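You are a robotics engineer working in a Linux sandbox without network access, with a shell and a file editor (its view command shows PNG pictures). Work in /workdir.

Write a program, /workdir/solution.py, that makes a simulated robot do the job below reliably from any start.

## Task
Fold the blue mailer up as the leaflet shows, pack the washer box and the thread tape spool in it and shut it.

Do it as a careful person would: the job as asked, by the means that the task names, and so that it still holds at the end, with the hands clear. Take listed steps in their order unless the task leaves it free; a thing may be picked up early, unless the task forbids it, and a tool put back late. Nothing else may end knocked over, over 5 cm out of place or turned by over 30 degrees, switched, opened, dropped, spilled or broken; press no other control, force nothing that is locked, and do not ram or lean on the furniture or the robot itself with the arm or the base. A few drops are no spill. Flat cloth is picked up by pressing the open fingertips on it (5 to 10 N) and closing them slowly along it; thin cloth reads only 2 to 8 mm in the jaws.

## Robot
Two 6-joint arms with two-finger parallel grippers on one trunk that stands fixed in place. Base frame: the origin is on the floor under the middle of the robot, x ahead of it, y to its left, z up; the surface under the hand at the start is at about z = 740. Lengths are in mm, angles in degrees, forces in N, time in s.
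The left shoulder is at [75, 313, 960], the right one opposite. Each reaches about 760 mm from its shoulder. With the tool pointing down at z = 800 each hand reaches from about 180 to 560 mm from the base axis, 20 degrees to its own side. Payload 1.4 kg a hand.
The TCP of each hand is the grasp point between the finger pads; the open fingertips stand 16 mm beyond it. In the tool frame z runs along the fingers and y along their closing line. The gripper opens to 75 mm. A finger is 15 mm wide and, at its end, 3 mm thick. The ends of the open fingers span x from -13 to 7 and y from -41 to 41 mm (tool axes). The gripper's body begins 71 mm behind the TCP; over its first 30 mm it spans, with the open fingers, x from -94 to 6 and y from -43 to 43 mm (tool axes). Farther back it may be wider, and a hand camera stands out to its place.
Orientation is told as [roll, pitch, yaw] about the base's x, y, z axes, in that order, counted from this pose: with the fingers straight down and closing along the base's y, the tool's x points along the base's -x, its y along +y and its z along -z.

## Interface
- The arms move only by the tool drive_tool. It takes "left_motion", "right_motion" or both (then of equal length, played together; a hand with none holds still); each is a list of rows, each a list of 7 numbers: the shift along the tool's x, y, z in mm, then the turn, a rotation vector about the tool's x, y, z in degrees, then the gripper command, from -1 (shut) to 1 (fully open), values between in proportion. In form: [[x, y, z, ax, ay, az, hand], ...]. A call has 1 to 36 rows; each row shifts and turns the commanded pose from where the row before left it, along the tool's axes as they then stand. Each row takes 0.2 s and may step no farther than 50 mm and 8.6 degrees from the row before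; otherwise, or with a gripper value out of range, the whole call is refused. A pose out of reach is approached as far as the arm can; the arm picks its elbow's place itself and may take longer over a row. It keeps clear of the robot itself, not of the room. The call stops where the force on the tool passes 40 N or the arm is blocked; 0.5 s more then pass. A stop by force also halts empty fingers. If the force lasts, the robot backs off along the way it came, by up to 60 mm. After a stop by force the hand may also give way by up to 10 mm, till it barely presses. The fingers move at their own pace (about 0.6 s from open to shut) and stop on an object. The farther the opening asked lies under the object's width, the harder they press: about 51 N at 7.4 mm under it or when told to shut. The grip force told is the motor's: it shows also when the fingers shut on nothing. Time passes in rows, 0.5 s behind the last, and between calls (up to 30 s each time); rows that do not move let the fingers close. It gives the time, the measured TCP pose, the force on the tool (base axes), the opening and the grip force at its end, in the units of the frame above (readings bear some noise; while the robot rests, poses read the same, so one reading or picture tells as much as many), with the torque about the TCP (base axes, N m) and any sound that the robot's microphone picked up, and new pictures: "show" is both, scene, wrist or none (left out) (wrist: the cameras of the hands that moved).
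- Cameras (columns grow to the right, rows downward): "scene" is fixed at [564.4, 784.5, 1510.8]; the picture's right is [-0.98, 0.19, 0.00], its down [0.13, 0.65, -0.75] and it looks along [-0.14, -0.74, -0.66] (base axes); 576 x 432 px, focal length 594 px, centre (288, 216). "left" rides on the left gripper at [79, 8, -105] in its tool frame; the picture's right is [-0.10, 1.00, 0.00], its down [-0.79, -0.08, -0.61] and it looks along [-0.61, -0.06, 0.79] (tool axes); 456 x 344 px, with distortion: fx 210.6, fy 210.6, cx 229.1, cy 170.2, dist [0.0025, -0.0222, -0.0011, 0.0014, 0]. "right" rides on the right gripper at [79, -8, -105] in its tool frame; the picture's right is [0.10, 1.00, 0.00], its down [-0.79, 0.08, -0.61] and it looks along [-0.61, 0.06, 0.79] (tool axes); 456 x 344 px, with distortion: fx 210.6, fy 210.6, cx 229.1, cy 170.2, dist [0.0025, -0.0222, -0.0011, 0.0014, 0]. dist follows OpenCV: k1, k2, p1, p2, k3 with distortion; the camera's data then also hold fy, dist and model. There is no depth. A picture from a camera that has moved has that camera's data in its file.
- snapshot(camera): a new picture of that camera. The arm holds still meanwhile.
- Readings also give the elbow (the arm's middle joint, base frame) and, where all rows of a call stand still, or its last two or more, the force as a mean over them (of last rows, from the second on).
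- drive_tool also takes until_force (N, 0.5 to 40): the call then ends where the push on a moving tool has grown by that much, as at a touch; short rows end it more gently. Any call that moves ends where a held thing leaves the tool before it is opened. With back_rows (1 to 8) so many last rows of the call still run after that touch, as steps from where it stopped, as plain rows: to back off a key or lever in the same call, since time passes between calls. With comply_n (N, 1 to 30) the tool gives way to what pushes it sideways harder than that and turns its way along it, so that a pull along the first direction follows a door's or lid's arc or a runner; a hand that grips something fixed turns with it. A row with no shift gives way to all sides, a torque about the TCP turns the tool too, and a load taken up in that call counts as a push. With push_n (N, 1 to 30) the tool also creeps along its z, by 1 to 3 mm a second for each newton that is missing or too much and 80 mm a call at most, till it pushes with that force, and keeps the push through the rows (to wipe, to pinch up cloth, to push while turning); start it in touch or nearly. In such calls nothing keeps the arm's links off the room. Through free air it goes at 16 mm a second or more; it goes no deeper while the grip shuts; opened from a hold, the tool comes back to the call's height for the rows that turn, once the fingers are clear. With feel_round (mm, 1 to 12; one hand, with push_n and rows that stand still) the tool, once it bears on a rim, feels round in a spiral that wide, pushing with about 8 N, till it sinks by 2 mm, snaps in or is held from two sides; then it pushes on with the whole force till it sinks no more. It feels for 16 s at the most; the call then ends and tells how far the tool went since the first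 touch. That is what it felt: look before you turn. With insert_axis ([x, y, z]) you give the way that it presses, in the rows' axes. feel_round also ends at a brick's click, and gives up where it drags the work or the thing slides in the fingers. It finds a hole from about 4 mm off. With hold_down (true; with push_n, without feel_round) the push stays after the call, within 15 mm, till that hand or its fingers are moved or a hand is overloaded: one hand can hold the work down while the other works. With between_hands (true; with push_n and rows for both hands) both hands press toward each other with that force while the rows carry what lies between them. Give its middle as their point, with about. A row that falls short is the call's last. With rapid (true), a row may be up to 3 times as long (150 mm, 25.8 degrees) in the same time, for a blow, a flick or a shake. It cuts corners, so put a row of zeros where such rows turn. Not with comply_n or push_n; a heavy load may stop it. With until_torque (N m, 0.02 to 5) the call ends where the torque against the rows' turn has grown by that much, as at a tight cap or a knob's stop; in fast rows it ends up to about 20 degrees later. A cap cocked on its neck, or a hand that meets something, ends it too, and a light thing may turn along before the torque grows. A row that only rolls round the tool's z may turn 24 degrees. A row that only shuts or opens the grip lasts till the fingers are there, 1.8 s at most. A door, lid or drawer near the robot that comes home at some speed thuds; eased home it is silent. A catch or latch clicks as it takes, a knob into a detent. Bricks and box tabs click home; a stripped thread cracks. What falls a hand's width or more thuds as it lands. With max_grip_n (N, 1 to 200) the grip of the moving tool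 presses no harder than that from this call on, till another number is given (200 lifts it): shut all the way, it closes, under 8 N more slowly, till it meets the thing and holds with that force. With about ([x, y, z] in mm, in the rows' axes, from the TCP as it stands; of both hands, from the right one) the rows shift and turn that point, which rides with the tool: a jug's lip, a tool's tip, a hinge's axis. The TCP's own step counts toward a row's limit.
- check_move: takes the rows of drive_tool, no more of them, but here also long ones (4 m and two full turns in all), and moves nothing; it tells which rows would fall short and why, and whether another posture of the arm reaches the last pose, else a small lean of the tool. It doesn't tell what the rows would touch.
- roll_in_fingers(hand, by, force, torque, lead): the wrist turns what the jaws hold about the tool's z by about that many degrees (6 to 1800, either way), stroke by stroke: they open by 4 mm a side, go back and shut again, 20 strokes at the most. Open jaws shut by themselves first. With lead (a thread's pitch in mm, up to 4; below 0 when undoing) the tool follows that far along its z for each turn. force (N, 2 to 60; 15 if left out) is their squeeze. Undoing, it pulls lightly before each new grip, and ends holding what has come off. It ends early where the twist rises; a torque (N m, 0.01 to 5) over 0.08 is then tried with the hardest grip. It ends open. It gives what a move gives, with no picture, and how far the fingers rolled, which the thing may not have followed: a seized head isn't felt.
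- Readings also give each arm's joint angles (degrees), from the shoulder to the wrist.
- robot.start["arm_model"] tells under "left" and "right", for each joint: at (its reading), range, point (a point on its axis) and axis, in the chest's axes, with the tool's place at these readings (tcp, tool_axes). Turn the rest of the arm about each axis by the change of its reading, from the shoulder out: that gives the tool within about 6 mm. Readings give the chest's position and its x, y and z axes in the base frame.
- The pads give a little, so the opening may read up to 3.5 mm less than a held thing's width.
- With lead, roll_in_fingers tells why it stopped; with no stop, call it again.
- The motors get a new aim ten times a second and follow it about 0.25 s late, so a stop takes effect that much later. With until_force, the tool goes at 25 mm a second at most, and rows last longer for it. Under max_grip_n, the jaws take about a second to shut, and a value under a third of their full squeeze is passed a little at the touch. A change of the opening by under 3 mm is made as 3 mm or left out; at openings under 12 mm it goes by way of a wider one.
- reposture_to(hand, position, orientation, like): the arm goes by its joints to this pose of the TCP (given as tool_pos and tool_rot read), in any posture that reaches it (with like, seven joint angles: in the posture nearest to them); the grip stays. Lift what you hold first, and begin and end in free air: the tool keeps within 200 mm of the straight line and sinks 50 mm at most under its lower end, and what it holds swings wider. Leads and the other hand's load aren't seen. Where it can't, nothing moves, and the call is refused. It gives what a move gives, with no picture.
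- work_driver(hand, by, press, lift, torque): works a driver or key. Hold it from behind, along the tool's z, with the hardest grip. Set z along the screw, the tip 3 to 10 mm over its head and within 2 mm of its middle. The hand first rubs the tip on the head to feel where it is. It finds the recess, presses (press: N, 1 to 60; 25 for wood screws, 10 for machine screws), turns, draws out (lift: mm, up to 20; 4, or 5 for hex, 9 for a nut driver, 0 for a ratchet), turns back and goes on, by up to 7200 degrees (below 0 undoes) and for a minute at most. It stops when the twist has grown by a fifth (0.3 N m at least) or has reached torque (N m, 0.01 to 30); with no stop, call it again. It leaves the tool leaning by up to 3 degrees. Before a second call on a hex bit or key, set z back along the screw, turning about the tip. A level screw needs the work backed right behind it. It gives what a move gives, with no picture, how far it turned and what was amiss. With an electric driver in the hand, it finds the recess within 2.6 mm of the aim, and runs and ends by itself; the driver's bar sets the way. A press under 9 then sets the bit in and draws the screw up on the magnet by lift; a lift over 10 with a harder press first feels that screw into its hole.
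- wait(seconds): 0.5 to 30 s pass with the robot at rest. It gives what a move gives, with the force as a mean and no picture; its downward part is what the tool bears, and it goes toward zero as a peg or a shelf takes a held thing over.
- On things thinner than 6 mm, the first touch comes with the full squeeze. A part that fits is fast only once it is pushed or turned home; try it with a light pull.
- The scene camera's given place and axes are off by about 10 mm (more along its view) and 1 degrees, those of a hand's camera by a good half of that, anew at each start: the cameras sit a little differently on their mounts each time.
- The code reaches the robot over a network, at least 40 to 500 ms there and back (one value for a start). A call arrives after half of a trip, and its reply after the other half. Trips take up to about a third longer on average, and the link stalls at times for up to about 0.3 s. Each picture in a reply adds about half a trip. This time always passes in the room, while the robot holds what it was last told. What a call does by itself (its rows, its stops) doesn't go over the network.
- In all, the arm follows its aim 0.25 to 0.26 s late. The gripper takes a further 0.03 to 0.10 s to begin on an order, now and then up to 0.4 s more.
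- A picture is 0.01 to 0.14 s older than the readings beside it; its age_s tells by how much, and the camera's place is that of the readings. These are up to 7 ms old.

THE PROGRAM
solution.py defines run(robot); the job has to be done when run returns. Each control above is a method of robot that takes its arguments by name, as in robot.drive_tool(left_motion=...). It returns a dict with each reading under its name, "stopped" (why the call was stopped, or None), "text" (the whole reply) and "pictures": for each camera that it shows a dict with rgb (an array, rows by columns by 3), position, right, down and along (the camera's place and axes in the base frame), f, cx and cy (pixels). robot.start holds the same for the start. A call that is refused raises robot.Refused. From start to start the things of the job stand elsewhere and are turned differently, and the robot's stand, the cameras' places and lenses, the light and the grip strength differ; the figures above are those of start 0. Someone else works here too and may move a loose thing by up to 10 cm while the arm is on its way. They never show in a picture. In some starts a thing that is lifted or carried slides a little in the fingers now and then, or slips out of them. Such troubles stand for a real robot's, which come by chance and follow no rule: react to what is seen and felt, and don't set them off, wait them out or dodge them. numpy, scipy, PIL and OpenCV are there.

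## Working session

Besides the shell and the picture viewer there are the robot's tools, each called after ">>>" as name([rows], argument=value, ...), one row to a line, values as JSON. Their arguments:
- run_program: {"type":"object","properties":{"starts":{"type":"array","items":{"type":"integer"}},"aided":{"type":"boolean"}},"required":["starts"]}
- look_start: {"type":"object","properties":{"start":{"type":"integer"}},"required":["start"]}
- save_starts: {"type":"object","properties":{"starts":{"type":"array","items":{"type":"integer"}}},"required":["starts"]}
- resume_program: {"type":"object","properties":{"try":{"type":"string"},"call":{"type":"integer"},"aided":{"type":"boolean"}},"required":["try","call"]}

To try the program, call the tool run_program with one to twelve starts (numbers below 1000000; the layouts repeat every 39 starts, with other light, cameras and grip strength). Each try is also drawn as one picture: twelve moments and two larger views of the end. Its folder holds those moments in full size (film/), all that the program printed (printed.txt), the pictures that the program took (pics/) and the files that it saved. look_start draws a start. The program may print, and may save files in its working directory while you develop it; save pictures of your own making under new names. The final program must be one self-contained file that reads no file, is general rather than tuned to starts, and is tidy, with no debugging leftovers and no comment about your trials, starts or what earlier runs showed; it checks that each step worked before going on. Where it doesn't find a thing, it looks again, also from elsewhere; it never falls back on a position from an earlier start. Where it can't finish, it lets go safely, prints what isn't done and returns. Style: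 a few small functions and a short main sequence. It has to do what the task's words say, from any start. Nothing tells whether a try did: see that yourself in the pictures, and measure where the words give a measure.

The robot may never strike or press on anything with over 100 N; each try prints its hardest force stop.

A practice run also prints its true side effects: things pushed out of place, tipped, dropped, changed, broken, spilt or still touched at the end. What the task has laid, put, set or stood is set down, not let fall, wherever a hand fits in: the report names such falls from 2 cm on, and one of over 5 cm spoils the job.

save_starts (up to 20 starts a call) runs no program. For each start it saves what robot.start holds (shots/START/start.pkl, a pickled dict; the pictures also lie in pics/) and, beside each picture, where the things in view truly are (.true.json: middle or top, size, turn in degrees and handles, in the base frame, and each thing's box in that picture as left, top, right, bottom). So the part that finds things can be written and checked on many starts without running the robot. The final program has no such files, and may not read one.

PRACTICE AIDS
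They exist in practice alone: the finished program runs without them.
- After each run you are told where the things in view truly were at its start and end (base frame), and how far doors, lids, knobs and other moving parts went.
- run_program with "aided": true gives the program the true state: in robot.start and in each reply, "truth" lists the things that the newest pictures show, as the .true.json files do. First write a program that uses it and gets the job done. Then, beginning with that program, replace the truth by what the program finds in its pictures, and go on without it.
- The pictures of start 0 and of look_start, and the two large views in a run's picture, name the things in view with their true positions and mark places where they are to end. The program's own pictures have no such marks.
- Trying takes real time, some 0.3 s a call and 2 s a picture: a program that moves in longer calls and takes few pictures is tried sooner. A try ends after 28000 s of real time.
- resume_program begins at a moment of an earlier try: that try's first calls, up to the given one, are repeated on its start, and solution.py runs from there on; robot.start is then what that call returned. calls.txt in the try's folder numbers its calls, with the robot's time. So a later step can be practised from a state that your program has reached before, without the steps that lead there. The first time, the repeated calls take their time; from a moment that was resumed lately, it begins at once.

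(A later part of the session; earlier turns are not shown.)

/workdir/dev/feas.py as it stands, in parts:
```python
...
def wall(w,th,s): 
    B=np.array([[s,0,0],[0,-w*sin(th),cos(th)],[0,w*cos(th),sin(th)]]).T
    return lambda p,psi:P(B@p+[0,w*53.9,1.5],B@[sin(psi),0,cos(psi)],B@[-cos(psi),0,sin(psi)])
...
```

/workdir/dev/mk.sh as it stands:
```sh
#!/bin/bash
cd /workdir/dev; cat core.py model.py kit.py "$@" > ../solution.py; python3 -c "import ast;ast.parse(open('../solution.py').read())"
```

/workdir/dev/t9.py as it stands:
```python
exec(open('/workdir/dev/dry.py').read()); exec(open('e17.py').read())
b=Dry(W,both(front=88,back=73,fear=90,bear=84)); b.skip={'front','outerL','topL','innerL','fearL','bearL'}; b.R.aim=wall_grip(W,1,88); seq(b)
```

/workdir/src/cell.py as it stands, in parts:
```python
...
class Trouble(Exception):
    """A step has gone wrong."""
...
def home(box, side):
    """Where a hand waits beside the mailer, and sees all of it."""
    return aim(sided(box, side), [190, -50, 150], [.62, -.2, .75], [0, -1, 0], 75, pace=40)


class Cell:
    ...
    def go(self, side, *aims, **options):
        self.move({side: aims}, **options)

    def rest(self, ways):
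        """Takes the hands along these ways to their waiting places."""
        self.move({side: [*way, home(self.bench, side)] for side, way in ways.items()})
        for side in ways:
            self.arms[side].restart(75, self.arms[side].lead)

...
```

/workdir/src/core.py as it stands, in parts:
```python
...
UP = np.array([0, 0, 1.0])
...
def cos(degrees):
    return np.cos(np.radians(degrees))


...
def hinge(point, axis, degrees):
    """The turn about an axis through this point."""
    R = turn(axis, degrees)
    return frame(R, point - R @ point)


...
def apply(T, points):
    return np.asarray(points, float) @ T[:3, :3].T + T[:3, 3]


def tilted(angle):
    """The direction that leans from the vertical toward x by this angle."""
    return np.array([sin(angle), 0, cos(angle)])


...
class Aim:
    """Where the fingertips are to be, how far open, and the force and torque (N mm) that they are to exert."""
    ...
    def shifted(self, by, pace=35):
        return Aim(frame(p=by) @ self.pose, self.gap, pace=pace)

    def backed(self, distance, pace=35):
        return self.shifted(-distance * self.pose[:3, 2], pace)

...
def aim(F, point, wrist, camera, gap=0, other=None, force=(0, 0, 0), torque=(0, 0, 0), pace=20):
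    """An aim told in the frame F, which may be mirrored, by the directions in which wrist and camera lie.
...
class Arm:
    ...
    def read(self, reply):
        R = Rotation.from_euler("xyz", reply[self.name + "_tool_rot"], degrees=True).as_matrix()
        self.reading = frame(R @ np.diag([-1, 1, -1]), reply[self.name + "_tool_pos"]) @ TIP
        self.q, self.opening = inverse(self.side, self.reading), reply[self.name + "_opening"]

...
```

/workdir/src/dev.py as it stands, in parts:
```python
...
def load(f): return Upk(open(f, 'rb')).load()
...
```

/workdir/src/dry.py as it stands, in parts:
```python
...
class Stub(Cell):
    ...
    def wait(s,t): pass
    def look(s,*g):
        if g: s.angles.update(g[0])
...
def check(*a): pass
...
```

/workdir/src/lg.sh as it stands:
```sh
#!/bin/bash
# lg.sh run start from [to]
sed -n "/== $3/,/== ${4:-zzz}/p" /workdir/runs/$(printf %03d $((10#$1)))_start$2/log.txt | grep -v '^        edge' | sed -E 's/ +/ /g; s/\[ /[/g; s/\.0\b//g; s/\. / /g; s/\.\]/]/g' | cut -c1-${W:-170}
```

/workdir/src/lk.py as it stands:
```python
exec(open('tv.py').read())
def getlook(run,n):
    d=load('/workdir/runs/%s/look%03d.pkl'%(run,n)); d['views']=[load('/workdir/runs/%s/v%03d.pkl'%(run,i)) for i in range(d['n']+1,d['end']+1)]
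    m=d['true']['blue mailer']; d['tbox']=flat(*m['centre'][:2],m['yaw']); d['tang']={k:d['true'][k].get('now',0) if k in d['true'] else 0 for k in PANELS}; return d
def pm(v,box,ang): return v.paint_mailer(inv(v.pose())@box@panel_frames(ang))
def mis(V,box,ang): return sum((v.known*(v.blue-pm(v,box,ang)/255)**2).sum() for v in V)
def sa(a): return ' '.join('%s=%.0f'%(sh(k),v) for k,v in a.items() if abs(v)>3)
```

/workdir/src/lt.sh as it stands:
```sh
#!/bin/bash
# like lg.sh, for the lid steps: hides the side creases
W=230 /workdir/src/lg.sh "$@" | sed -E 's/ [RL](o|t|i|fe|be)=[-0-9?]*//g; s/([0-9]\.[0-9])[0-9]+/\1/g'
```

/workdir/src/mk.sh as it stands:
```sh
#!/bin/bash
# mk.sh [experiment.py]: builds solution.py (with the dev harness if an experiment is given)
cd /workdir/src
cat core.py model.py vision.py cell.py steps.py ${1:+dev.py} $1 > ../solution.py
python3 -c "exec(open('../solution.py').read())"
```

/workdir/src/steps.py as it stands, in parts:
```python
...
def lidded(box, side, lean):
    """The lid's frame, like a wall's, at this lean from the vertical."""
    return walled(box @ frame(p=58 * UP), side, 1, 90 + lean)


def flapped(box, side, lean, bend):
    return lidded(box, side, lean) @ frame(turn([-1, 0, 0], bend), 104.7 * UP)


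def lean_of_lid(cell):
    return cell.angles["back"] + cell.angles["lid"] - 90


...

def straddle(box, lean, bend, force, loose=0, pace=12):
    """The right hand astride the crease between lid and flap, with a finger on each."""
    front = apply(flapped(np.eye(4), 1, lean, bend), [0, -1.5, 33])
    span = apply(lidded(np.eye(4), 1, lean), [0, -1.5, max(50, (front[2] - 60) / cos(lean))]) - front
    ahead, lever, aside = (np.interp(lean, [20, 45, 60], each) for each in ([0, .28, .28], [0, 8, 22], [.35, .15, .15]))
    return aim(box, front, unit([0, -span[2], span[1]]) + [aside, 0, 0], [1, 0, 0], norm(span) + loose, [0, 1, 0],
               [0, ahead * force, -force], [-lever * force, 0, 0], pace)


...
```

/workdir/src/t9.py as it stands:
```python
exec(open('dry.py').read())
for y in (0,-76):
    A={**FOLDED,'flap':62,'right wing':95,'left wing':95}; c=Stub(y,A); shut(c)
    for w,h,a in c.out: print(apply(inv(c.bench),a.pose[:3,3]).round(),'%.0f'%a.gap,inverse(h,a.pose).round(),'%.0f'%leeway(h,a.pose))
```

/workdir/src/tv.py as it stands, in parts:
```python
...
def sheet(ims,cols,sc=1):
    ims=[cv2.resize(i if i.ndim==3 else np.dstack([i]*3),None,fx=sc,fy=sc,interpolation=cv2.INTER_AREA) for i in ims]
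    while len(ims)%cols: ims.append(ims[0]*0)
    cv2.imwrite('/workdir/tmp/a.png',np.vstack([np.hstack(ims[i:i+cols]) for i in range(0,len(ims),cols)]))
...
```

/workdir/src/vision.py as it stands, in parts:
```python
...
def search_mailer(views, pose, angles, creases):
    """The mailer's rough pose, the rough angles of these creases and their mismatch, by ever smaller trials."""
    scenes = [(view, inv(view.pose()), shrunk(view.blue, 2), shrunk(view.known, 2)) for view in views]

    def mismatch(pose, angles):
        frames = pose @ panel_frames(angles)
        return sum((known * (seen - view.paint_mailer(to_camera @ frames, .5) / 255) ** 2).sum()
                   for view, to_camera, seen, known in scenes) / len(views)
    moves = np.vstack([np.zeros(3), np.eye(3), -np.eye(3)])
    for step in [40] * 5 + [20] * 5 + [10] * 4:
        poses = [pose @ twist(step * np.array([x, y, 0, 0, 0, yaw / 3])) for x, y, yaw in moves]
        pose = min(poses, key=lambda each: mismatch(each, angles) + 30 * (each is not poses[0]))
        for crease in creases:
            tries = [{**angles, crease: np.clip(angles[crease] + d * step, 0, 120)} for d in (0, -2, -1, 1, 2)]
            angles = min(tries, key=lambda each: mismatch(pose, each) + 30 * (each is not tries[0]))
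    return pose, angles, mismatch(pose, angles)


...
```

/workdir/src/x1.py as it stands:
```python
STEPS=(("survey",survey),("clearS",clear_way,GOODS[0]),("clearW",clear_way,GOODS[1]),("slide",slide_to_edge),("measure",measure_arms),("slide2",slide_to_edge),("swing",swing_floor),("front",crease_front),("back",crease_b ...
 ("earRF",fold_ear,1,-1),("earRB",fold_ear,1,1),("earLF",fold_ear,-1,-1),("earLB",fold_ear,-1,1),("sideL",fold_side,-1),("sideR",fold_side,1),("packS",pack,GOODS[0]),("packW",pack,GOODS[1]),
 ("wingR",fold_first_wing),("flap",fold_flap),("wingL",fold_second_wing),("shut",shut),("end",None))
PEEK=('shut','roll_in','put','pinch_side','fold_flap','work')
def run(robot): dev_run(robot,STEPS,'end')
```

>>> resume_program(try="053_start0", call=238, aided=true)

```text
start 0: the program ran to its end; ended at 568 s after 25 calls; force stops 0; side effects: returns lid is still touched; returns flap is still touched; washer box was let fall 3 cm into its place; picture: runs/054_start0/film.png
truly, at the start (base frame, mm): blue mailer middle [364.0, 16.0, 741.0], turned -137.0 degrees; washer box middle [567.0, 229.0, 749.0], turned -178.0 degrees; blue mailer inside top [366.0, 13.0, 743.0], turned -137.0 degrees; thread tape spool middle [633.0, 96.0, 748.0], turned 35.0 degrees; blue mailer right outer wall middle [278.0, -65.0, 741.0], turned to -0.0 degrees (shut 90.0, open 0.0); blue mailer right wall top middle [254.0, -87.0, 741.0], turned to 0.0 degrees (shut 90.0, open 0.0); blue mailer right front ear middle [229.0, 1.0, 741.0], turned to -0.0 degrees (shut 90.0, open 0.0); blue mailer right inner wall middle [231.0, -109.0, 741.0], turned to 0.0 degrees (shut 90.0, open 0.0); blue mailer right back ear middle [340.0, -118.0, 741.0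], turned to 0.0 degrees (shut 90.0, open 0.0); blue mailer front wall middle [307.0, 76.0, 741.0], turned to -0.0 degrees (shut 90.0, open 0.0); blue mailer back wall middle [421.0, -45.0, 741.0], turned to -0.0 degrees (shut 90.0, open 0.0); blue mailer right lid wing middle [405.0, -172.0, 741.0], turned to 0.0 degrees (shut 90.0, open 0.0); blue mailer lid middle [476.0, -104.0, 741.0], turned to -0.0 degrees (shut 90.0, open 0.0); blue mailer left front ear middle [387.0, 149.0, 741.0], turned to -0.0 degrees (shut 90.0, open 0.0); blue mailer left outer wall middle [449.0, 96.0, 741.0], turned to -0.0 degrees (shut 90.0, open 0.0); blue mailer left back ear middle [499.0, 30.0, 741.0], turned to 0.0 degrees (shut 90.0, open 0.0)
truly, at the end (base frame, mm): blue mailer middle [370.0, -114.0, 764.0], turned -162.0 degrees; washer box middle [404.0, -136.0, 761.0], turned 18.0 degrees; blue mailer inside top [371.0, -118.0, 764.0], turned -162.0 degrees; thread tape spool middle [339.0, -154.0, 761.0], turned -94.0 degrees; blue mailer tuck flap middle [394.0, -189.0, 910.0], turned to 69.7 degrees (shut 90.0, open 0.0); blue mailer right lid wing middle [319.0, -200.0, 851.0], turned to 95.7 degrees (shut 90.0, open 0.0); blue mailer lid middle [396.0, -196.0, 845.0], turned to 10.0 degrees (shut 90.0, open 0.0); blue mailer right wall top middle [296.0, -164.0, 817.0], turned to 91.7 degrees (shut 90.0, open 0.0); blue mailer right inner wall middle [296.0, -151.0, 791.0], turned to 87.6 degrees (shut 90.0, open 0.0); blue mailer right outer wall middle [289.0, -153.0, 791.0], turned to 89.5 degrees (shut 90.0, open 0.0); blue mailer left lid wing middle [462.0, -153.0, 851.0], turned to 92.3 degrees (shut 90.0, open 0.0); blue mailer back wall middle [389.0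, -172.0, 768.0], turned to 90.4 degrees (shut 90.0, open 0.0); blue mailer front wall middle [358.0, -79.0, 813.0], turned to 89.6 degrees (shut 90.0, open 0.0); blue mailer left wall top middle [458.0, -111.0, 817.0], turned to 88.9 degrees (shut 90.0, open 0.0); blue mailer left inner wall middle [451.0, -101.0, 791.0], turned to 90.4 degrees (shut 90.0, open 0.0); blue mailer left outer wall middle [458.0, -99.0, 791.0], turned to 89.5 degrees (shut 90.0, open 0.0)
truly, parts that move: blue mailer right outer wall turns from 90 (shut) to 0 (open) degrees: -0 at the start, -0 to 89.5 on the way, 89.5 at the end; blue mailer right wall top turns from 90 (shut) to 0 (open) degrees: 0 at the start, 0 to 91.9 on the way, 91.7 at the end; blue mailer right front ear turns from 90 (shut) to 0 (open) degrees: -0 at the start, -0 to 89.5 on the way, 89.5 at the end; blue mailer right inner wall turns from 90 (shut) to 0 (open) degrees: 0 at the start, 0 to 87.6 on the way, 87.6 at the end; blue mailer right back ear turns from 90 (shut) to 0 (open) degrees: 0 at the start, 0 to 0 on the way, 0 at the end; blue mailer front wall turns from 90 (shut) to 0 (open) degrees: -0 at the start, -0 to 89.6 on the way, 89.6 at the end; blue mailer back wall turns from 90 (shut) to 0 (open) degrees: -0 at the start, -0 to 91.3 on the way, 90.4 at the end; blue mailer right lid wing turns from 90 (shut) to 0 (open) degrees: 0 at the start, 0 to 96 on the way, 95.7 at the end
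FAILED shut the lid doesn't stay shut
```

```bash
cd /workdir; src/lt.sh 54 0 shut
```

```text
== shut (call 238)
 #239 shut:1369 t539 r p[-0 22 153] e[-0.2 -3.2 1.3] o44
 true [408, 12, 741] -106 t0 front=90 back=91 lid=12 flap=103 Rw=96 Lw=92
 #241 shut:1371 t541 r p[-0 4 140] e[-0.2 2.3 2.4] o36
 true [408, 12, 741] -106 t0 front=90 back=91 lid=19 flap=110 Rw=96 Lw=92
 #243 shut:1372 t543 r p[-1 -3 127] e[-1.1 6.1 6.8] o40.5
 true [407, 13, 741] -106 t0 front=90 back=91 lid=25 flap=116 Rw=96 Lw=92
 #245 shut:1373 t544 r p[-2 -1 109] e[-1.6 8.6 6.4] o43.8
 true [407, 13, 741] -106 t0 front=90 back=91 lid=30 flap=129 Rw=96 Lw=92
 #247 shut:1374 t545 r p[-2 1 96] e[-1.8 11 5.3] o50.5
 true [407, 13, 741] -106 t0 front=90 back=91 lid=32 flap=131 Rw=96 Lw=92
 #249 shut:1375 t547 r p[-3 2 87] e[-2.6 15.5 5.6] o50
 true [405, 14, 741] -106 t0 front=90 back=91 lid=32 flap=133 Rw=96 Lw=92
 #251 shut:1376 t548 r p[-3 1 79] e[-3 18.7 7.6] o51.2
 true [402, 15, 741] -107 t0 front=90 back=91 lid=32 flap=128 Rw=96 Lw=92
 #253 shut:1377 t550 r p[-3 -17 82] e[-2.9 15.7 6.7] o75
 true [389, 20, 741] -107 t0 front=90 back=91 lid=17 flap=78 Rw=96 Lw=92
 #255 shut:1378 t551 r p[-4 -18 78] e[-3.8 17.2 20.3] o75
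 true [389, 20, 742] -107 t0 front=90 back=91 lid=19 flap=78 Rw=96 Lw=92
 #258 shut:1380 t566 r p[215 -0 150] e[-0.8 -0.9 0.4] o75
 true [370, -114, 764] -162 t25 front=90 back=90 lid=10 flap=70 Rw=96 Lw=92
 LOOK 261 shut:1382 cpu 1.3 est [363.6 -117.8 -139.9] front=83 back=95 lid=-21 flap=87 Rw=94 Lw=91
 true [370, -114, 764] -162 t25 front=90 back=90 lid=10 flap=70 Rw=96 Lw=92
FAILED shut the lid doesn't stay shut
 true [370, -114, 764] -162 t25 front=90 back=90 lid=10 flap=70 Rw=96 Lw=92
end 566.1 cpu 2
```

```bash
cd /workdir/src; python3 - <<'E'
s=open('steps.py').read()
a=s.index('def straddle(')
s=s[:a]+'''def straddle(box, lean, bend, force, loose=0):
    """The right hand astride the crease between lid and flap, with a finger on each."""
    front = apply(flapped(np.eye(4), 1, lean, bend), [0, -1.5, 33])
    gap = apply(lidded(np.eye(4), 1, lean), [0, -1.5, (front[2] - 60) / cos(lean)])[1] - front[1]
    return aim(box, front, tilted(15), [1, 0, 0], gap + loose, [0, 1, 0], [0, -force / 6, -force], pace=12)


def swing_lid(cell, lean):
    """Turns the hand that has wedged the flap about the lid's crease, till the lid leans so far."""
    here, crease = cell.arms[1].aim, apply(cell.box, [0, 53.9, 59.5])
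    cell.go(1, *(Aim(hinge(crease, cell.box[:3, 0], angle) @ here.pose, here.gap, np.r_[-4.5 * UP, 0, 0, 0], 12)
                 for angle in np.linspace(0, lean - lean_of_lid(cell), 4)[1:]))
    cell.look({"lid": lean, "flap": cell.angles["flap"]})


def shut(cell):
    """Brings the lid down, wedges the flap in behind the front wall and presses the lid home."""
    def on_lid(lean, force=0, lift=0):
        point = apply(lidded(np.eye(4), 1, lean), [0, -1.5 - lift, 72])
        return aim(cell.box, point, [.15, -.2, 1], [1, 0, 0], 66, [0, -1, 0], [0, 0, -force], [-33 * force, 0, 0], 12)
    box, over = cell.box, straddle(cell.box, 0, cell.angles["flap"], 0, 14)
    cell.go(1, over.shifted(box[:3, :3] @ [60, -30, 40], 40), over.shifted(20 * UP, 25), over, straddle(box, 6, 85, 2.2, 14),
            straddle(box, 11, 100, 3.6, 10), straddle(box, 16, 102, 4), straddle(box, 28, 112, 4.7))
    cell.look({"lid": 24, "flap": 116})
    swing_lid(cell, 50)
    swing_lid(cell, 70)
    cell.go(1, on_lid(73, 4))
    cell.go(1, on_lid(82, 5.5), on_lid(90, 7), on_lid(91, 9))
    cell.wait(12)
    cell.rest({1: [on_lid(90, 3), on_lid(90, lift=10), on_lid(90, lift=60)]})
    cell.angles["flap"] = 88
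    cell.look({"lid": 90})
    check(lean_of_lid(cell) > 84, "the lid doesn't stay shut")
'''
open('steps.py','w').write(s)
s=open('vision.py').read()
s=s.replace("d * step, 0, 120)","d * step, 0, 135)")
open('vision.py','w').write(s)
E
python3 t9.py | head -20; ./mk.sh x1.py
```

```text
[ 60.  17. 221.] 44 [ 33.  34.  60.  78.  78. -56.] 10
[  0.  47. 201.] 44 [ 37.  59.  20.  92.  78. -52.] -4
[  0.  47. 181.] 44 [ 37.  53.  36.  81.  78. -52.] 7
[  0.  34. 165.] 48 [ 38.  47.  51.  73.  78. -51.] 14
[  0.  25. 152.] 45 [ 39.  44.  58.  68.  78. -50.] 18
[  0.  13. 146.] 35 [ 40.  42.  64.  64.  79. -49.] 21
[  0.   1. 128.] 37 [ 41.  40.  72.  58.  79. -48.] 25
[  0.  -9. 119.] 37 [ 44.  32.  88.  44.  85. -46.] 33
[  0. -17. 109.] 37 [ 48.  27. 101.  30.  92. -45.] 39
[  0. -24.  97.] 37 [ 52.  24. 111.  17. 100. -44.] 45
[  0. -28.  88.] 37 [ 54.  23. 118.   6. 106. -45.] 38
[  0. -30.  79.] 37 [ 57.  24. 124.  -5. 112. -46.] 26
[  0. -32.  69.] 37 [ 60.  27. 129. -17. 118. -47.] 11
[  0. -47.  76.] 66 [ 51.  33.  97.  37.  93. -40.] 37
[  0. -50.  65.] 66 [ 51.  34.  98.  34.  93. -40.] 38
[  0. -50.  55.] 66 [ 51.  35.  99.  32.  93. -40.] 39
[  0. -50.  53.] 66 [ 51.  35.  99.  32.  93. -40.] 39
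[  0. -50.  55.] 66 [ 51.  35.  99.  32.  93. -40.] 39
[  0. -50.  65.] 66 [ 51.  34.  99.  34.  93. -40.] 38
[  0. -50. 115.] 66 [ 51.  29.  93.  44.  93. -40.] 36
```

>>> resume_program(try="053_start0", call=238, aided=true)

```text
start 0: the program ran to its end; ended at 570 s after 21 calls; force stops 0; side effects: washer box was let fall 3 cm into its place; picture: runs/055_start0/film.png
truly, at the start (base frame, mm): blue mailer middle [364.0, 16.0, 741.0], turned -137.0 degrees; washer box middle [567.0, 229.0, 749.0], turned -178.0 degrees; blue mailer inside top [366.0, 13.0, 743.0], turned -137.0 degrees; thread tape spool middle [633.0, 96.0, 748.0], turned 35.0 degrees; blue mailer right outer wall middle [278.0, -65.0, 741.0], turned to -0.0 degrees (shut 90.0, open 0.0); blue mailer right wall top middle [254.0, -87.0, 741.0], turned to 0.0 degrees (shut 90.0, open 0.0); blue mailer right front ear middle [229.0, 1.0, 741.0], turned to -0.0 degrees (shut 90.0, open 0.0); blue mailer right inner wall middle [231.0, -109.0, 741.0], turned to 0.0 degrees (shut 90.0, open 0.0); blue mailer right back ear middle [340.0, -118.0, 741.0], turned to 0.0 degrees (shut 90.0, open 0.0); blue mailer front wall middle [307.0, 76.0, 741.0], turned to -0.0 degrees (shut 90.0, open 0.0); blue mailer back wall middle [421.0, -45.0, 741.0], turned to -0.0 degrees (shut 90.0, open 0.0); blue mailer right lid wing middle [405.0, -172.0, 741.0], turned to 0.0 degrees (shut 90.0, open 0.0); blue mailer lid middle [476.0, -104.0, 741.0], turned to -0.0 degrees (shut 90.0, open 0.0); blue mailer left front ear middle [387.0, 149.0, 741.0], turned to -0.0 degrees (shut 90.0, open 0.0); blue mailer left outer wall middle [449.0, 96.0, 741.0], turned to -0.0 degrees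 (shut 90.0, open 0.0); blue mailer left back ear middle [499.0, 30.0, 741.0], turned to 0.0 degrees (shut 90.0, open 0.0)
truly, at the end (base frame, mm): blue mailer middle [414.0, 6.0, 741.0], turned -105.0 degrees; washer box middle [448.0, 25.0, 752.0], turned 76.0 degrees; blue mailer inside top [417.0, 5.0, 743.0], turned -105.0 degrees; thread tape spool middle [412.0, -34.0, 751.0], turned -36.0 degrees; blue mailer left lid wing middle [431.0, 81.0, 813.0], turned to 92.4 degrees (shut 90.0, open 0.0); blue mailer right wall top middle [391.0, -76.0, 799.0], turned to 91.7 degrees (shut 90.0, open 0.0); blue mailer right lid wing middle [391.0, -65.0, 813.0], turned to 95.8 degrees (shut 90.0, open 0.0); blue mailer left wall top middle [436.0, 89.0, 800.0], turned to 88.9 degrees (shut 90.0, open 0.0); blue mailer tuck flap middle [359.0, 21.0, 851.0], turned to 55.0 degrees (shut 90.0, open 0.0); blue mailer right outer wall middle [390.0, -79.0, 771.0], turned to 89.5 degrees (shut 90.0, open 0.0); blue mailer left outer wall middle [437.0, 92.0, 771.0], turned to 89.5 degrees (shut 90.0, open 0.0); blue mailer left inner wall middle [435.0, 85.0, 771.0], turned to 90.4 degrees (shut 90.0, open 0.0); blue mailer right inner wall middle [392.0, -72.0, 771.0], turned to 87.5 degrees (shut 90.0, open 0.0); blue mailer lid middle [423.0, 4.0, 830.0], turned to 53.4 degrees (shut 90.0, open 0.0); blue mailer front wall middle [362.0, 21.0, 770.0], turned to 90.8 degrees (shut 90.0, open 0.0); blue mailer back wall middle [465.0, -8.0, 771.0], turned to 91.2 degrees (shut 90.0, open 0.0)
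truly, parts that move: blue mailer right outer wall turns from 90 (shut) to 0 (open) degrees: -0 at the start, -0 to 89.5 on the way, 89.5 at the end; blue mailer right wall top turns from 90 (shut) to 0 (open) degrees: 0 at the start, 0 to 91.8 on the way, 91.7 at the end; blue mailer right front ear turns from 90 (shut) to 0 (open) degrees: -0 at the start, -0 to 89.5 on the way, 89.5 at the end; blue mailer right inner wall turns from 90 (shut) to 0 (open) degrees: 0 at the start, 0 to 87.5 on the way, 87.5 at the end; blue mailer right back ear turns from 90 (shut) to 0 (open) degrees: 0 at the start, 0 to 0 on the way, 0 at the end; blue mailer front wall turns from 90 (shut) to 0 (open) degrees: -0 at the start, -0 to 91.3 on the way, 90.8 at the end; blue mailer back wall turns from 90 (shut) to 0 (open) degrees: -0 at the start, -0 to 91.3 on the way, 91.2 at the end; blue mailer right lid wing turns from 90 (shut) to 0 (open) degrees: 0 at the start, 0 to 95.9 on the way, 95.8 at the end
FAILED shut the lid doesn't stay shut
```

```bash
cd /workdir; src/lt.sh 55 0 shut
```

```text
== shut (call 238)
 #239 shut:1375 t540 r p[-1 -6 132] e[-1.5 -6.7 4 ] o35.5
 true [408, 12, 741] -106 t0 front=90 back=91 lid=29 flap=107 Rw=96 Lw=92
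 LOOK 242 shut:1377 cpu 1.6 est [404.3 17.3 -105.4] front=91 back=91 lid=31 flap=109 Rw=96 Lw=92
 true [408, 12, 741] -106 t0 front=90 back=91 lid=30 flap=107 Rw=96 Lw=92
 #243 swing_lid:1364 t544 r p[-2 -25 104] e[-0.6 -8.8 -4.1] o35.5
 LOOK 245 swing_lid:1366 cpu 1.5 est [406.4 15.3 -105.4] front=91 back=90 lid=56 flap=102 Rw=95 Lw=92
 true [409, 12, 741] -106 t0 front=90 back=91 lid=54 flap=103 Rw=96 Lw=92
 #246 swing_lid:1364 t546 r p[-4 -35 92] e[-1.5 -6.3 3.8] o36
 LOOK 248 swing_lid:1366 cpu 1.5 est [407.5 15 -105.3] front=91 back=92 lid=59 flap=102 Rw=97 Lw=92
 true [409, 12, 741] -106 t0 front=91 back=91 lid=60 flap=103 Rw=96 Lw=92
 #249 shut:1380 t549 r p[0 -47 73] e[0.2 0 -2.4] o65.5
 true [414, 6, 741] -105 t0 front=91 back=91 lid=76 flap=64 Rw=96 Lw=92
 #251 shut:1381 t551 r p[-0 -51 58] e[-0.5 -0.8 5 ] o65.8
 true [414, 6, 741] -105 t0 front=91 back=91 lid=86 flap=48 Rw=96 Lw=92
 #254 shut:1383 t568 r p[212 -3 150] e[-1 -1.7 0.1] o74.5
 true [414, 6, 741] -105 t0 front=91 back=91 lid=53 flap=55 Rw=96 Lw=92
 LOOK 257 shut:1385 cpu 1.4 est [412.2 11.9 -104.4] front=90 back=95 lid=49 flap=75 Rw=96 Lw=89
 true [414, 6, 741] -105 t0 front=91 back=91 lid=53 flap=55 Rw=96 Lw=92
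FAILED shut the lid doesn't stay shut
 true [414, 6, 741] -105 t0 front=91 back=91 lid=53 flap=55 Rw=96 Lw=92
end 568.4 cpu 6
```

```bash
cd /workdir/src; python3 - <<'E'
s=open('steps.py').read()
a=s.index('def swing_lid(')
b=s.index('def shut(')
s=s[:a]+'''def swing_lid(cell, lean):
    """Turns the hand that has wedged the flap about the lid's crease, till the lid leans so far."""
    here, crease = cell.arms[1].aim, apply(cell.box, [0, 53.9, 59.5])
    cell.go(1, *(Aim(hinge(crease, cell.box[:3, 0], angle) @ here.pose, here.gap, np.r_[-4.5 * UP, 0, 0, 0], 12)
                 for angle in np.linspace(0, lean - lean_of_lid(cell), 4)[1:]))
    cell.look({"lid": lean, "flap": cell.angles["flap"]})


def tighten_wedge(cell):
    """Squeezes the flap toward the lid till it will pass behind the front wall."""
    for _ in range(5):
        here, short = cell.arms[1].aim, 122 - cell.angles["flap"]
        if short < 6:
            return
        cell.go(1, Aim(here.backed(-short / 6).pose, here.gap - max(3, short / 3), np.r_[-4.5 * UP, 0, 0, 0], 4))
        cell.look({"lid": cell.angles["lid"], "flap": 120})
    raise Trouble("the flap slips from the fingers")


'''+s[b:]
s=s.replace('''    swing_lid(cell, 50)
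    swing_lid(cell, 70)
''','''    for lean in (46, 72):
        tighten_wedge(cell)
        swing_lid(cell, lean)
    check(lean_of_lid(cell) > 64 and cell.angles["flap"] > 95, "the flap hasn't gone in")
''').replace("straddle(box, 28, 112, 4.7))","straddle(box, 26, 116, 4.7))").replace("[0, -force / 6, -force], pace=12)","[0, -force / 10, -force], pace=12)").replace("return aim(box, front, tilted(15), [1, 0, 0], gap + loose,","return aim(box, front, tilted(np.interp(lean, [0, 26], [24, 12])), [1, 0, 0], gap + loose,")
open('steps.py','w').write(s)
E
./mk.sh x1.py
```

```text
(no output)
```

>>> resume_program(try="053_start0", call=238, aided=true)

```text
start 0: the program ran to its end; ended at 573 s after 23 calls; force stops 0; side effects: washer box was let fall 3 cm into its place; picture: runs/056_start0/film.png
truly, at the start (base frame, mm): blue mailer middle [364.0, 16.0, 741.0], turned -137.0 degrees; washer box middle [567.0, 229.0, 749.0], turned -178.0 degrees; blue mailer inside top [366.0, 13.0, 743.0], turned -137.0 degrees; thread tape spool middle [633.0, 96.0, 748.0], turned 35.0 degrees; blue mailer right outer wall middle [278.0, -65.0, 741.0], turned to -0.0 degrees (shut 90.0, open 0.0); blue mailer right wall top middle [254.0, -87.0, 741.0], turned to 0.0 degrees (shut 90.0, open 0.0); blue mailer right front ear middle [229.0, 1.0, 741.0], turned to -0.0 degrees (shut 90.0, open 0.0); blue mailer right inner wall middle [231.0, -109.0, 741.0], turned to 0.0 degrees (shut 90.0, open 0.0); blue mailer right back ear middle [340.0, -118.0, 741.0], turned to 0.0 degrees (shut 90.0, open 0.0); blue mailer front wall middle [307.0, 76.0, 741.0], turned to -0.0 degrees (shut 90.0, open 0.0); blue mailer back wall middle [421.0, -45.0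, 741.0], turned to -0.0 degrees (shut 90.0, open 0.0); blue mailer right lid wing middle [405.0, -172.0, 741.0], turned to 0.0 degrees (shut 90.0, open 0.0); blue mailer lid middle [476.0, -104.0, 741.0], turned to -0.0 degrees (shut 90.0, open 0.0); blue mailer left front ear middle [387.0, 149.0, 741.0], turned to -0.0 degrees (shut 90.0, open 0.0); blue mailer left outer wall middle [449.0, 96.0, 741.0], turned to -0.0 degrees (shut 90.0, open 0.0); blue mailer left back ear middle [499.0, 30.0, 741.0], turned to 0.0 degrees (shut 90.0, open 0.0)
truly, at the end (base frame, mm): blue mailer left wall top middle [435.0, 89.0, 800.0], turned to 88.9 degrees (shut 90.0, open 0.0); blue mailer right wall top middle [390.0, -75.0, 799.0], turned to 91.7 degrees (shut 90.0, open 0.0); blue mailer right outer wall middle [389.0, -79.0, 771.0], turned to 89.5 degrees (shut 90.0, open 0.0); blue mailer left outer wall middle [436.0, 92.0, 771.0], turned to 89.5 degrees (shut 90.0, open 0.0); blue mailer left lid wing middle [434.0, 80.0, 776.0], turned to 92.4 degrees (shut 90.0, open 0.0); blue mailer left inner wall middle [434.0, 85.0, 771.0], turned to 90.4 degrees (shut 90.0, open 0.0); blue mailer right inner wall middle [391.0, -72.0, 771.0], turned to 87.6 degrees (shut 90.0, open 0.0); blue mailer right lid wing middle [394.0, -66.0, 776.0], turned to 95.9 degrees (shut 90.0, open 0.0); blue mailer front wall middle [360.0, 21.0, 770.0], turned to 89.4 degrees (shut 90.0, open 0.0); blue mailer tuck flap middle [363.0, 20.0, 769.0], turned to 88.1 degrees (shut 90.0, open 0.0); blue mailer lid middle [413.0, 7.0, 797.0], turned to 91.5 degrees (shut 90.0, open 0.0); blue mailer back wall middle [464.0, -7.0, 771.0], turned to 91.1 degrees (shut 90.0, open 0.0); leaflet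 middle [708.0, -299.0, 873.0], turned -130.0 degrees
truly, parts that move: blue mailer right outer wall turns from 90 (shut) to 0 (open) degrees: -0 at the start, -0 to 89.5 on the way, 89.5 at the end; blue mailer right wall top turns from 90 (shut) to 0 (open) degrees: 0 at the start, 0 to 91.8 on the way, 91.7 at the end; blue mailer right front ear turns from 90 (shut) to 0 (open) degrees: -0 at the start, -0 to 89.5 on the way, 89.5 at the end; blue mailer right inner wall turns from 90 (shut) to 0 (open) degrees: 0 at the start, 0 to 87.6 on the way, 87.6 at the end; blue mailer right back ear turns from 90 (shut) to 0 (open) degrees: 0 at the start, 0 to 0 on the way, 0 at the end; blue mailer front wall turns from 90 (shut) to 0 (open) degrees: -0 at the start, -0 to 89.6 on the way, 89.4 at the end; blue mailer back wall turns from 90 (shut) to 0 (open) degrees: -0 at the start, -0 to 91.3 on the way, 91.1 at the end; blue mailer right lid wing turns from 90 (shut) to 0 (open) degrees: 0 at the start, 0 to 95.9 on the way, 95.9 at the end
```

```bash
cd /workdir; src/lt.sh 56 0 shut
```

```text
== shut (call 238)
 #239 shut:1386 t540 r p[0 1 134] e[0.1 -3.5 5.7] o35.5
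 true [408, 12, 741] -106 t0 front=90 back=91 lid=23 flap=112 Rw=96 Lw=92
 LOOK 242 shut:1388 cpu 1.5 est [405 17.5 -104.9] front=90 back=93 lid=22 flap=117 Rw=96 Lw=91
 true [408, 12, 741] -106 t0 front=90 back=91 lid=23 flap=112 Rw=96 Lw=92
 #243 swing_lid:1364 t543 r p[-1 -24 101] e[0.1 -7.9 -5 ] o35.8
 LOOK 245 swing_lid:1366 cpu 1.5 est [406.3 16.7 -105.4] front=90 back=92 lid=53 flap=114 Rw=96 Lw=91
 true [408, 12, 741] -106 t0 front=90 back=91 lid=54 flap=110 Rw=96 Lw=92
 TEXT 246 stopped in row 1 (right hand): the held thing left the tool; the commanded pose is now the measured one
 #247 tighten_wedge:1375 t548 r p[-0 -25 100] e[1.2 -8.1 -5.1] o32.5
 LOOK 249 tighten_wedge:1376 cpu 1.4 est [406.2 16.1 -105.2] front=91 back=92 lid=55 flap=117 Rw=96 Lw=91
 true [408, 12, 741] -106 t0 front=90 back=91 lid=55 flap=113 Rw=96 Lw=92
 #250 swing_lid:1364 t550 r p[1 -35 74] e[3.5 -8.1 -10.4] o32
 LOOK 252 swing_lid:1366 cpu 1.4 est [410.5 11.3 -104.4] front=89 back=93 lid=73 flap=112 Rw=96 Lw=91
 true [413, 7, 741] -105 t0 front=90 back=91 lid=74 flap=101 Rw=96 Lw=92
 #253 shut:1393 t553 r p[2 -50 66] e[1.7 -3.4 -9.1] o66.2
 true [413, 7, 741] -105 t0 front=90 back=91 lid=81 flap=98 Rw=96 Lw=92
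 #255 shut:1394 t555 r p[2 -53 52] e[1.5 -3 -1 ] o66.2
 true [413, 7, 741] -105 t0 front=89 back=91 lid=92 flap=88 Rw=96 Lw=92
 #258 shut:1396 t573 r p[211 -10 149] e[0.5 -1.6 -1.1] o75
 true [413, 7, 741] -105 t0 front=89 back=91 lid=92 flap=88 Rw=96 Lw=92
 LOOK 261 shut:1398 cpu 1.3 est [412.2 12.6 -104.7] front=88 back=92 lid=93 flap=88 Rw=96 Lw=91
 true [413, 7, 741] -105 t0 front=89 back=91 lid=92 flap=88 Rw=96 Lw=92
end 573.1 cpu 8
```

```bash
cd /workdir
F='s/ (flap|Rw|Lw|Rfe|Rbe|Ro|Rt|Ri)=[-0-9?]*//g'; for r in "49 0" "49 22" "49 18" "50 36" "50 18"; do echo "--- $r"; W=200 src/lg.sh $r sideL sideR | sed -E "$F" | sed -n '/roll_in/,$p' | cut -c1-130; done
```

```text
--- 49 0
 #100 roll_in:1066 t274 l p[-66 4 56] e[0.8 3.9 3.4] o48
 true [407, -2, 741] -90 t0 front=88 back=73 Lo=90 Lt=66 Li=30 Lfe=90 Lbe=101
 #102 let_go:973 t279 r p[195 -59 151] e[-0.1 -0.6 1.2] o75
 #103 fold_side:1107 t284 r p[63 52 113] e[0.6 2.1 0.1] o8.5
 #104 roll_in:1066 t286 l p[-76 3 36] e[3.7 3.2 4.9] o16.2
 true [403, -5, 741] -94 t0 front=84 back=84 Lo=89 Lt=87 Li=77 Lfe=89 Lbe=89
 #106 pinch_side:1078 t288 l p[-72 2 6] e[-3.9 1.9 2.1] o38.8
 #107 pinch_side:1080 t290 l p[-83 -3 10] e[0.4 -3.1 -0.8] o19
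 #108 pinch_side:1083 t291 l p[-83 -3 10] e[-0.1 -2.7 -0.6] o8.8
 #109 pinch_side:1084 t293 l p[-87 -8 4] e[-4.4 -8.3 -7.1] o8.8
 #111 pinch_side:1086 t298 l p[-85 -6 6] e[-7 -5.5 -4.9] o17.8
 #112 pinch_side:1087 t299 l p[-72 2 86] e[-0.6 1.9 0.7] o66
 #113 pinch_side:1088 t302 l p[-184 -54 150] e[1 -1.9 -0.2] o75
 LOOK 114 fold_side:1113 cpu 0.9 est [396.8 2.6 -90 ] front=83 back=85 Lo=89 Lt=90 Li=90 Lfe=90 Lbe=89
 true [398, 0, 741] -91 t0 front=83 back=84 Lo=90 Lt=74 Li=106 Lfe=90 Lbe=90
 TEXT 115 heard: click, click
 #115 press_side:1095 t309 l p[-83 -2 56] e[-3.2 -2.6 -5 ] o0
 #117 press_side:1097 t317 l p[-187 -45 149] e[0 1.4 -0.5] o75
 #118 fold_side:1117 t322 r p[192 -46 150] e[-0.7 0.6 -0.1] o75
 LOOK 120 fold_side:1118 cpu 1.7 est [396.7 4 -90 ] front=87 back=87 Lo=90 Lt=90 Li=90 Lfe=90 Lbe=89
 true [398, 0, 741] -91 t0 front=88 back=87 Lo=90 Lt=89 Li=90 Lfe=89 Lbe=89
== sideR (call 118)
--- 49 22
 #106 roll_in:1066 t314 l p[-69 3 56] e[-1.7 2.9 3.8] o49.1
 true [405, -3, 741] -91 t0 front=89 back=74 Lo=90 Lt=66 Li=29 Lfe=90 Lbe=100
 #108 let_go:973 t320 r p[188 -40 151] e[-0.9 3.8 1.4] o75
 #109 fold_side:1107 t326 r p[64 46 112] e[2.5 -3.8 -1.8] o8
 #110 roll_in:1066 t327 l p[-75 3 36] e[4.1 3.5 5.5] o21.9
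 true [400, -5, 741] -94 t0 front=84 back=88 Lo=89 Lt=90 Li=66 Lfe=89 Lbe=89
 #112 pinch_side:1078 t329 l p[-69 2 6] e[-1.6 2.2 2.4] o36.4
 #113 pinch_side:1080 t331 l p[-83 -2 11] e[-0.1 -1.8 -0.3] o23.1
 #114 pinch_side:1083 t332 l p[-84 -2 11] e[-0.7 -1.7 -0.4] o12.1
 #115 pinch_side:1083 t333 l p[-84 -2 11] e[-0.7 -1.7 -0.5] o8.7
 #116 pinch_side:1084 t335 l p[-89 -6 4] e[-5.8 -6.4 -7 ] o8.7
 #118 pinch_side:1086 t340 l p[-86 -5 7] e[-8.7 -5.1 -4.6] o18
 #119 pinch_side:1087 t342 l p[-74 4 88] e[-3.3 4.1 2.7] o66.1
 #120 pinch_side:1088 t345 l p[-193 -47 150] e[-2 -0 -0.2] o75
 LOOK 121 fold_side:1113 cpu 0.9 est [389.2 -6.2 -92.3] front=83 back=86 Lo=89 Lt=90 Li=90 Lfe=88 Lbe=89
 true [396, -3, 741] -92 t0 front=83 back=87 Lo=90 Lt=74 Li=105 Lfe=90 Lbe=90
 TEXT 122 heard: click, click
 #122 press_side:1095 t352 l p[-80 -4 56] e[-0.3 -4.8 -5 ] o0
 #124 press_side:1097 t360 l p[-194 -45 151] e[0.1 0.4 0.7] o75
 #125 fold_side:1117 t365 r p[186 -36 149] e[0.5 -4.5 -0.8] o75
 LOOK 127 fold_side:1118 cpu 1.6 est [388.6 -3.8 -92.5] front=87 back=88 Lo=90 Lt=90 Li=90 Lfe=89 Lbe=90
 true [396, -3, 741] -92 t0 front=88 back=88 Lo=90 Lt=94 Li=86 Lfe=90 Lbe=90
== sideR (call 125)
--- 49 18
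 #88 roll_in:1066 t271 l p[-67 4 55] e[-0.2 4.1 3 ] o49.2
 true [397, -23, 741] -93 t0 front=88 back=74 Lo=90 Lt=67 Li=29 Lfe=90 Lbe=100
 #90 let_go:973 t277 r p[189 -53 147] e[0.3 -3.6 -3.2] o75
 #91 fold_side:1107 t282 r p[62 53 118] e[-0.1 3.3 4.9] o8.7
 #92 roll_in:1066 t284 l p[-75 2 32] e[4.5 1.6 1.6] o21.9
 true [394, -28, 741] -94 t0 front=84 back=87 Lo=90 Lt=87 Li=71 Lfe=90 Lbe=90
 #94 pinch_side:1078 t286 l p[-70 3 6] e[-2 2.6 2.2] o39.1
 #95 pinch_side:1080 t289 l p[-84 -2 10] e[-0.5 -2.1 -1.5] o19.4
 #96 pinch_side:1083 t290 l p[-83 -2 10] e[0.1 -2.4 -1.4] o8.7
 #97 pinch_side:1084 t292 l p[-87 -6 4] e[-3.7 -5.9 -6.7] o8.6
 #99 pinch_side:1086 t297 l p[-84 -4 7] e[-6 -3.7 -4.5] o17.7
 #100 pinch_side:1087 t298 l p[-73 3 86] e[-1.7 2.7 1 ] o65.5
 #101 pinch_side:1088 t301 l p[-191 -56 151] e[-0.1 0.2 0.6] o74.7
 LOOK 102 fold_side:1113 cpu 0.9 est [389.9 -30.8 -95.2] front=82 back=84 Lo=80 Lt=90 Li=90 Lfe=90 Lbe=85
 true [383, -32, 741] -95 t0 front=82 back=82 Lo=52 Lt=48 Li=63 Lfe=87 Lbe=89
 #103 press_side:1095 t308 l p[-72 -3 58] e[7.9 -3.2 -3.4] o0
 #105 press_side:1097 t317 l p[-198 -51 148] e[0.4 -0.7 -1.8] o75
 #106 fold_side:1117 t322 r p[180 -27 154] e[-0.9 2.7 4.4] o75
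 LOOK 108 fold_side:1118 cpu 1.7 est [388.6 -30.8 -95.1] front=82 back=81 Lo=69 Lt=92 Li=91 Lfe=91 Lbe=84
 true [382, -32, 741] -95 t0 front=82 back=83 Lo=52 Lt=46 Li=64 Lfe=89 Lbe=89
FAILED sideL the tabs haven't clicked home
 true [382, -32, 741] -95 t0 front=82? back=83? Lo=52 Lt=46 Li=64 Lfe=89 Lbe=89
end 322.4 cpu 23
--- 50 36
 #107 roll_in:1068 t318 l p[-67 3 55] e[-0 3.1 3.2] o49.6
 true [407, 1, 741] -89 t0 front=88 back=72 Lo=90 Lt=65 Li=31 Lfe=90 Lbe=100
 #109 let_go:974 t324 r p[188 -57 150] e[-0.2 -0.7 0.5] o74.5
 #110 fold_side:1109 t330 r p[62 51 114] e[-0.5 1.2 0.9] o7.8
 #111 roll_in:1068 t332 l p[-77 -1 31] e[2 -0.6 0.4] o22.7
 true [400, 2, 741] -93 t0 front=84 back=84 Lo=90 Lt=88 Li=70 Lfe=90 Lbe=90
 #113 pinch_side:1080 t334 l p[-70 2 6] e[-1.8 2 2.2] o36.5
 true [401, 2, 741] -93 t0 front=84 back=85 Lo=89 Lt=87 Li=66 Lfe=89 Lbe=89
 #115 pinch_side:1082 t336 l p[-83 -1 10] e[0.4 -1.4 -0.9] o19.1
 true [400, 5, 743] -91 t1 front=83 back=85 Lo=89 Lt=74 Li=97 Lfe=89 Lbe=89
 #117 pinch_side:1085 t337 l p[-84 -2 10] e[-0.7 -2.2 -1.2] o8.6
 true [400, 2, 744] -90 t0 front=83 back=86 Lo=90 Lt=70 Li=110 Lfe=90 Lbe=90
 #119 pinch_side:1086 t340 l p[-88 -8 5] e[-4.8 -7.7 -6.3] o8.6
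 true [397, 5, 742] -90 t0 front=83 back=86 Lo=90 Lt=71 Li=109 Lfe=90 Lbe=90
 #122 pinch_side:1088 t345 l p[-85 -5 7] e[-7.5 -5.4 -4.6] o17.6
 true [398, 4, 741] -90 t0 front=83 back=85 Lo=90 Lt=70 Li=109 Lfe=90 Lbe=90
 #124 pinch_side:1089 t347 l p[-72 3 87] e[-0.7 3.2 1.8] o66.1
 true [395, -7, 741] -90 t0 front=83 back=84 Lo=52 Lt=48 Li=64 Lfe=87 Lbe=89
 #126 pinch_side:1090 t350 l p[-191 -52 150] e[0.7 1.6 0 ] o75
 true [394, -7, 741] -91 t0 front=83 back=83 Lo=52? Lt=48 Li=64 Lfe=87? Lbe=89?
 LOOK 128 fold_side:1115 cpu 1.3 est [395.6 -11.4 -91.2] front=82 back=85 Lo=76 Lt=96 Li=103 Lfe=88 Lbe=90
 true [394, -7, 741] -91 t0 front=82 back=83 Lo=52? Lt=48 Li=64 Lfe=87? Lbe=89?
FAILED sideL a side has sprung open
 true [394, -7, 741] -91 t0 front=82 back=83 Lo=52? Lt=48 Li=64 Lfe=87? Lbe=89?
end 350 cpu 27
--- 50 18
 #86 roll_in:1068 t272 l p[-68 4 57] e[-0.9 3.9 4.4] o49.2
 true [397, -23, 741] -93 t0 front=88 back=73 Lo=90 Lt=66 Li=28 Lfe=91 Lbe=100
 #88 let_go:974 t277 r p[188 -54 149] e[-0.9 -3.1 -0.7] o75
 #89 fold_side:1109 t283 r p[63 53 116] e[0.8 2.9 2.6] o8.7
 #90 roll_in:1068 t284 l p[-77 3 35] e[2.5 3.1 4.1] o19.6
 true [391, -26, 741] -97 t0 front=83 back=84 Lo=90 Lt=80 Li=80 Lfe=90 Lbe=90
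 #92 pinch_side:1080 t286 l p[-70 1 6] e[-1.8 1.4 2 ] o38.8
 true [393, -25, 741] -94 t0 front=82 back=87 Lo=88 Lt=78 Li=73 Lfe=89 Lbe=89
 #94 pinch_side:1082 t289 l p[-83 -2 12] e[0.3 -2.2 0.5] o20.7
 true [388, -20, 744] -93 t2 front=82 back=85 Lo=89 Lt=76 Li=94 Lfe=89 Lbe=89
 #96 pinch_side:1085 t290 l p[-85 -3 10] e[-1.9 -3.2 -0.8] o8.7
 true [387, -23, 744] -94 t0 front=82 back=85 Lo=90 Lt=70 Li=110 Lfe=90 Lbe=90
 #98 pinch_side:1086 t293 l p[-88 -9 4] e[-5.2 -8.6 -6.8] o8.7
 true [384, -21, 742] -93 t0 front=82 back=85 Lo=90 Lt=71 Li=110 Lfe=90 Lbe=90
 #101 pinch_side:1088 t298 l p[-84 -5 7] e[-6.8 -4.8 -3.9] o17.9
 true [386, -22, 741] -94 t0 front=82 back=85 Lo=90 Lt=72 Li=107 Lfe=90 Lbe=90
 #103 pinch_side:1089 t300 l p[-72 2 87] e[-0.7 1.8 2.1] o65.7
 true [386, -22, 741] -94 t0 front=82 back=85 Lo=90 Lt=72 Li=107 Lfe=90 Lbe=90
 #105 pinch_side:1090 t303 l p[-191 -51 151] e[0.4 1.7 1.4] o74.7
 true [386, -22, 741] -94 t0 front=82 back=85 Lo=90? Lt=72 Li=107? Lfe=90? Lbe=90?
 LOOK 107 fold_side:1115 cpu 1.3 est [393.1 -22.9 -93 ] front=82 back=84 Lo=90 Lt=95 Li=90 Lfe=94 Lbe=89
 true [386, -22, 741] -94 t0 front=82 back=85 Lo=90? Lt=72 Li=107? Lfe=90? Lbe=90?
 TEXT 108 heard: click, click
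 #108 press_side:1097 t311 l p[-83 -6 58] e[-3 -6.4 -3 ] o0
 #110 press_side:1099 t319 l p[-192 -48 150] e[-0.2 -1.8 -0.2] o75
 #111 fold_side:1119 t324 r p[188 -38 153] e[-0.2 2 3.2] o75
 LOOK 113 fold_side:1120 cpu 2 est [393 -21.3 -92.8] front=88 back=86 Lo=90 Lt=94 Li=89 Lfe=94 Lbe=89
 true [386, -22, 741] -93 t0 front=88? back=87? Lo=90 Lt=90 Li=90 Lfe=89 Lbe=89
== sideR (call 111)
```

```bash
cd /workdir/src; cat > t11.py <<'E'
exec(open('lk.py').read())
ims=[load('/workdir/runs/050_start18/v%03d.pkl'%n).rgb[...,::-1] for n in (149,156,158,159)]+[load('/workdir/runs/049_start22/v%03d.pkl'%n).rgb[...,::-1] for n in (182,183)]
sheet(ims,3,1)
E
python3 t11.py
```

```text
(no output)
```

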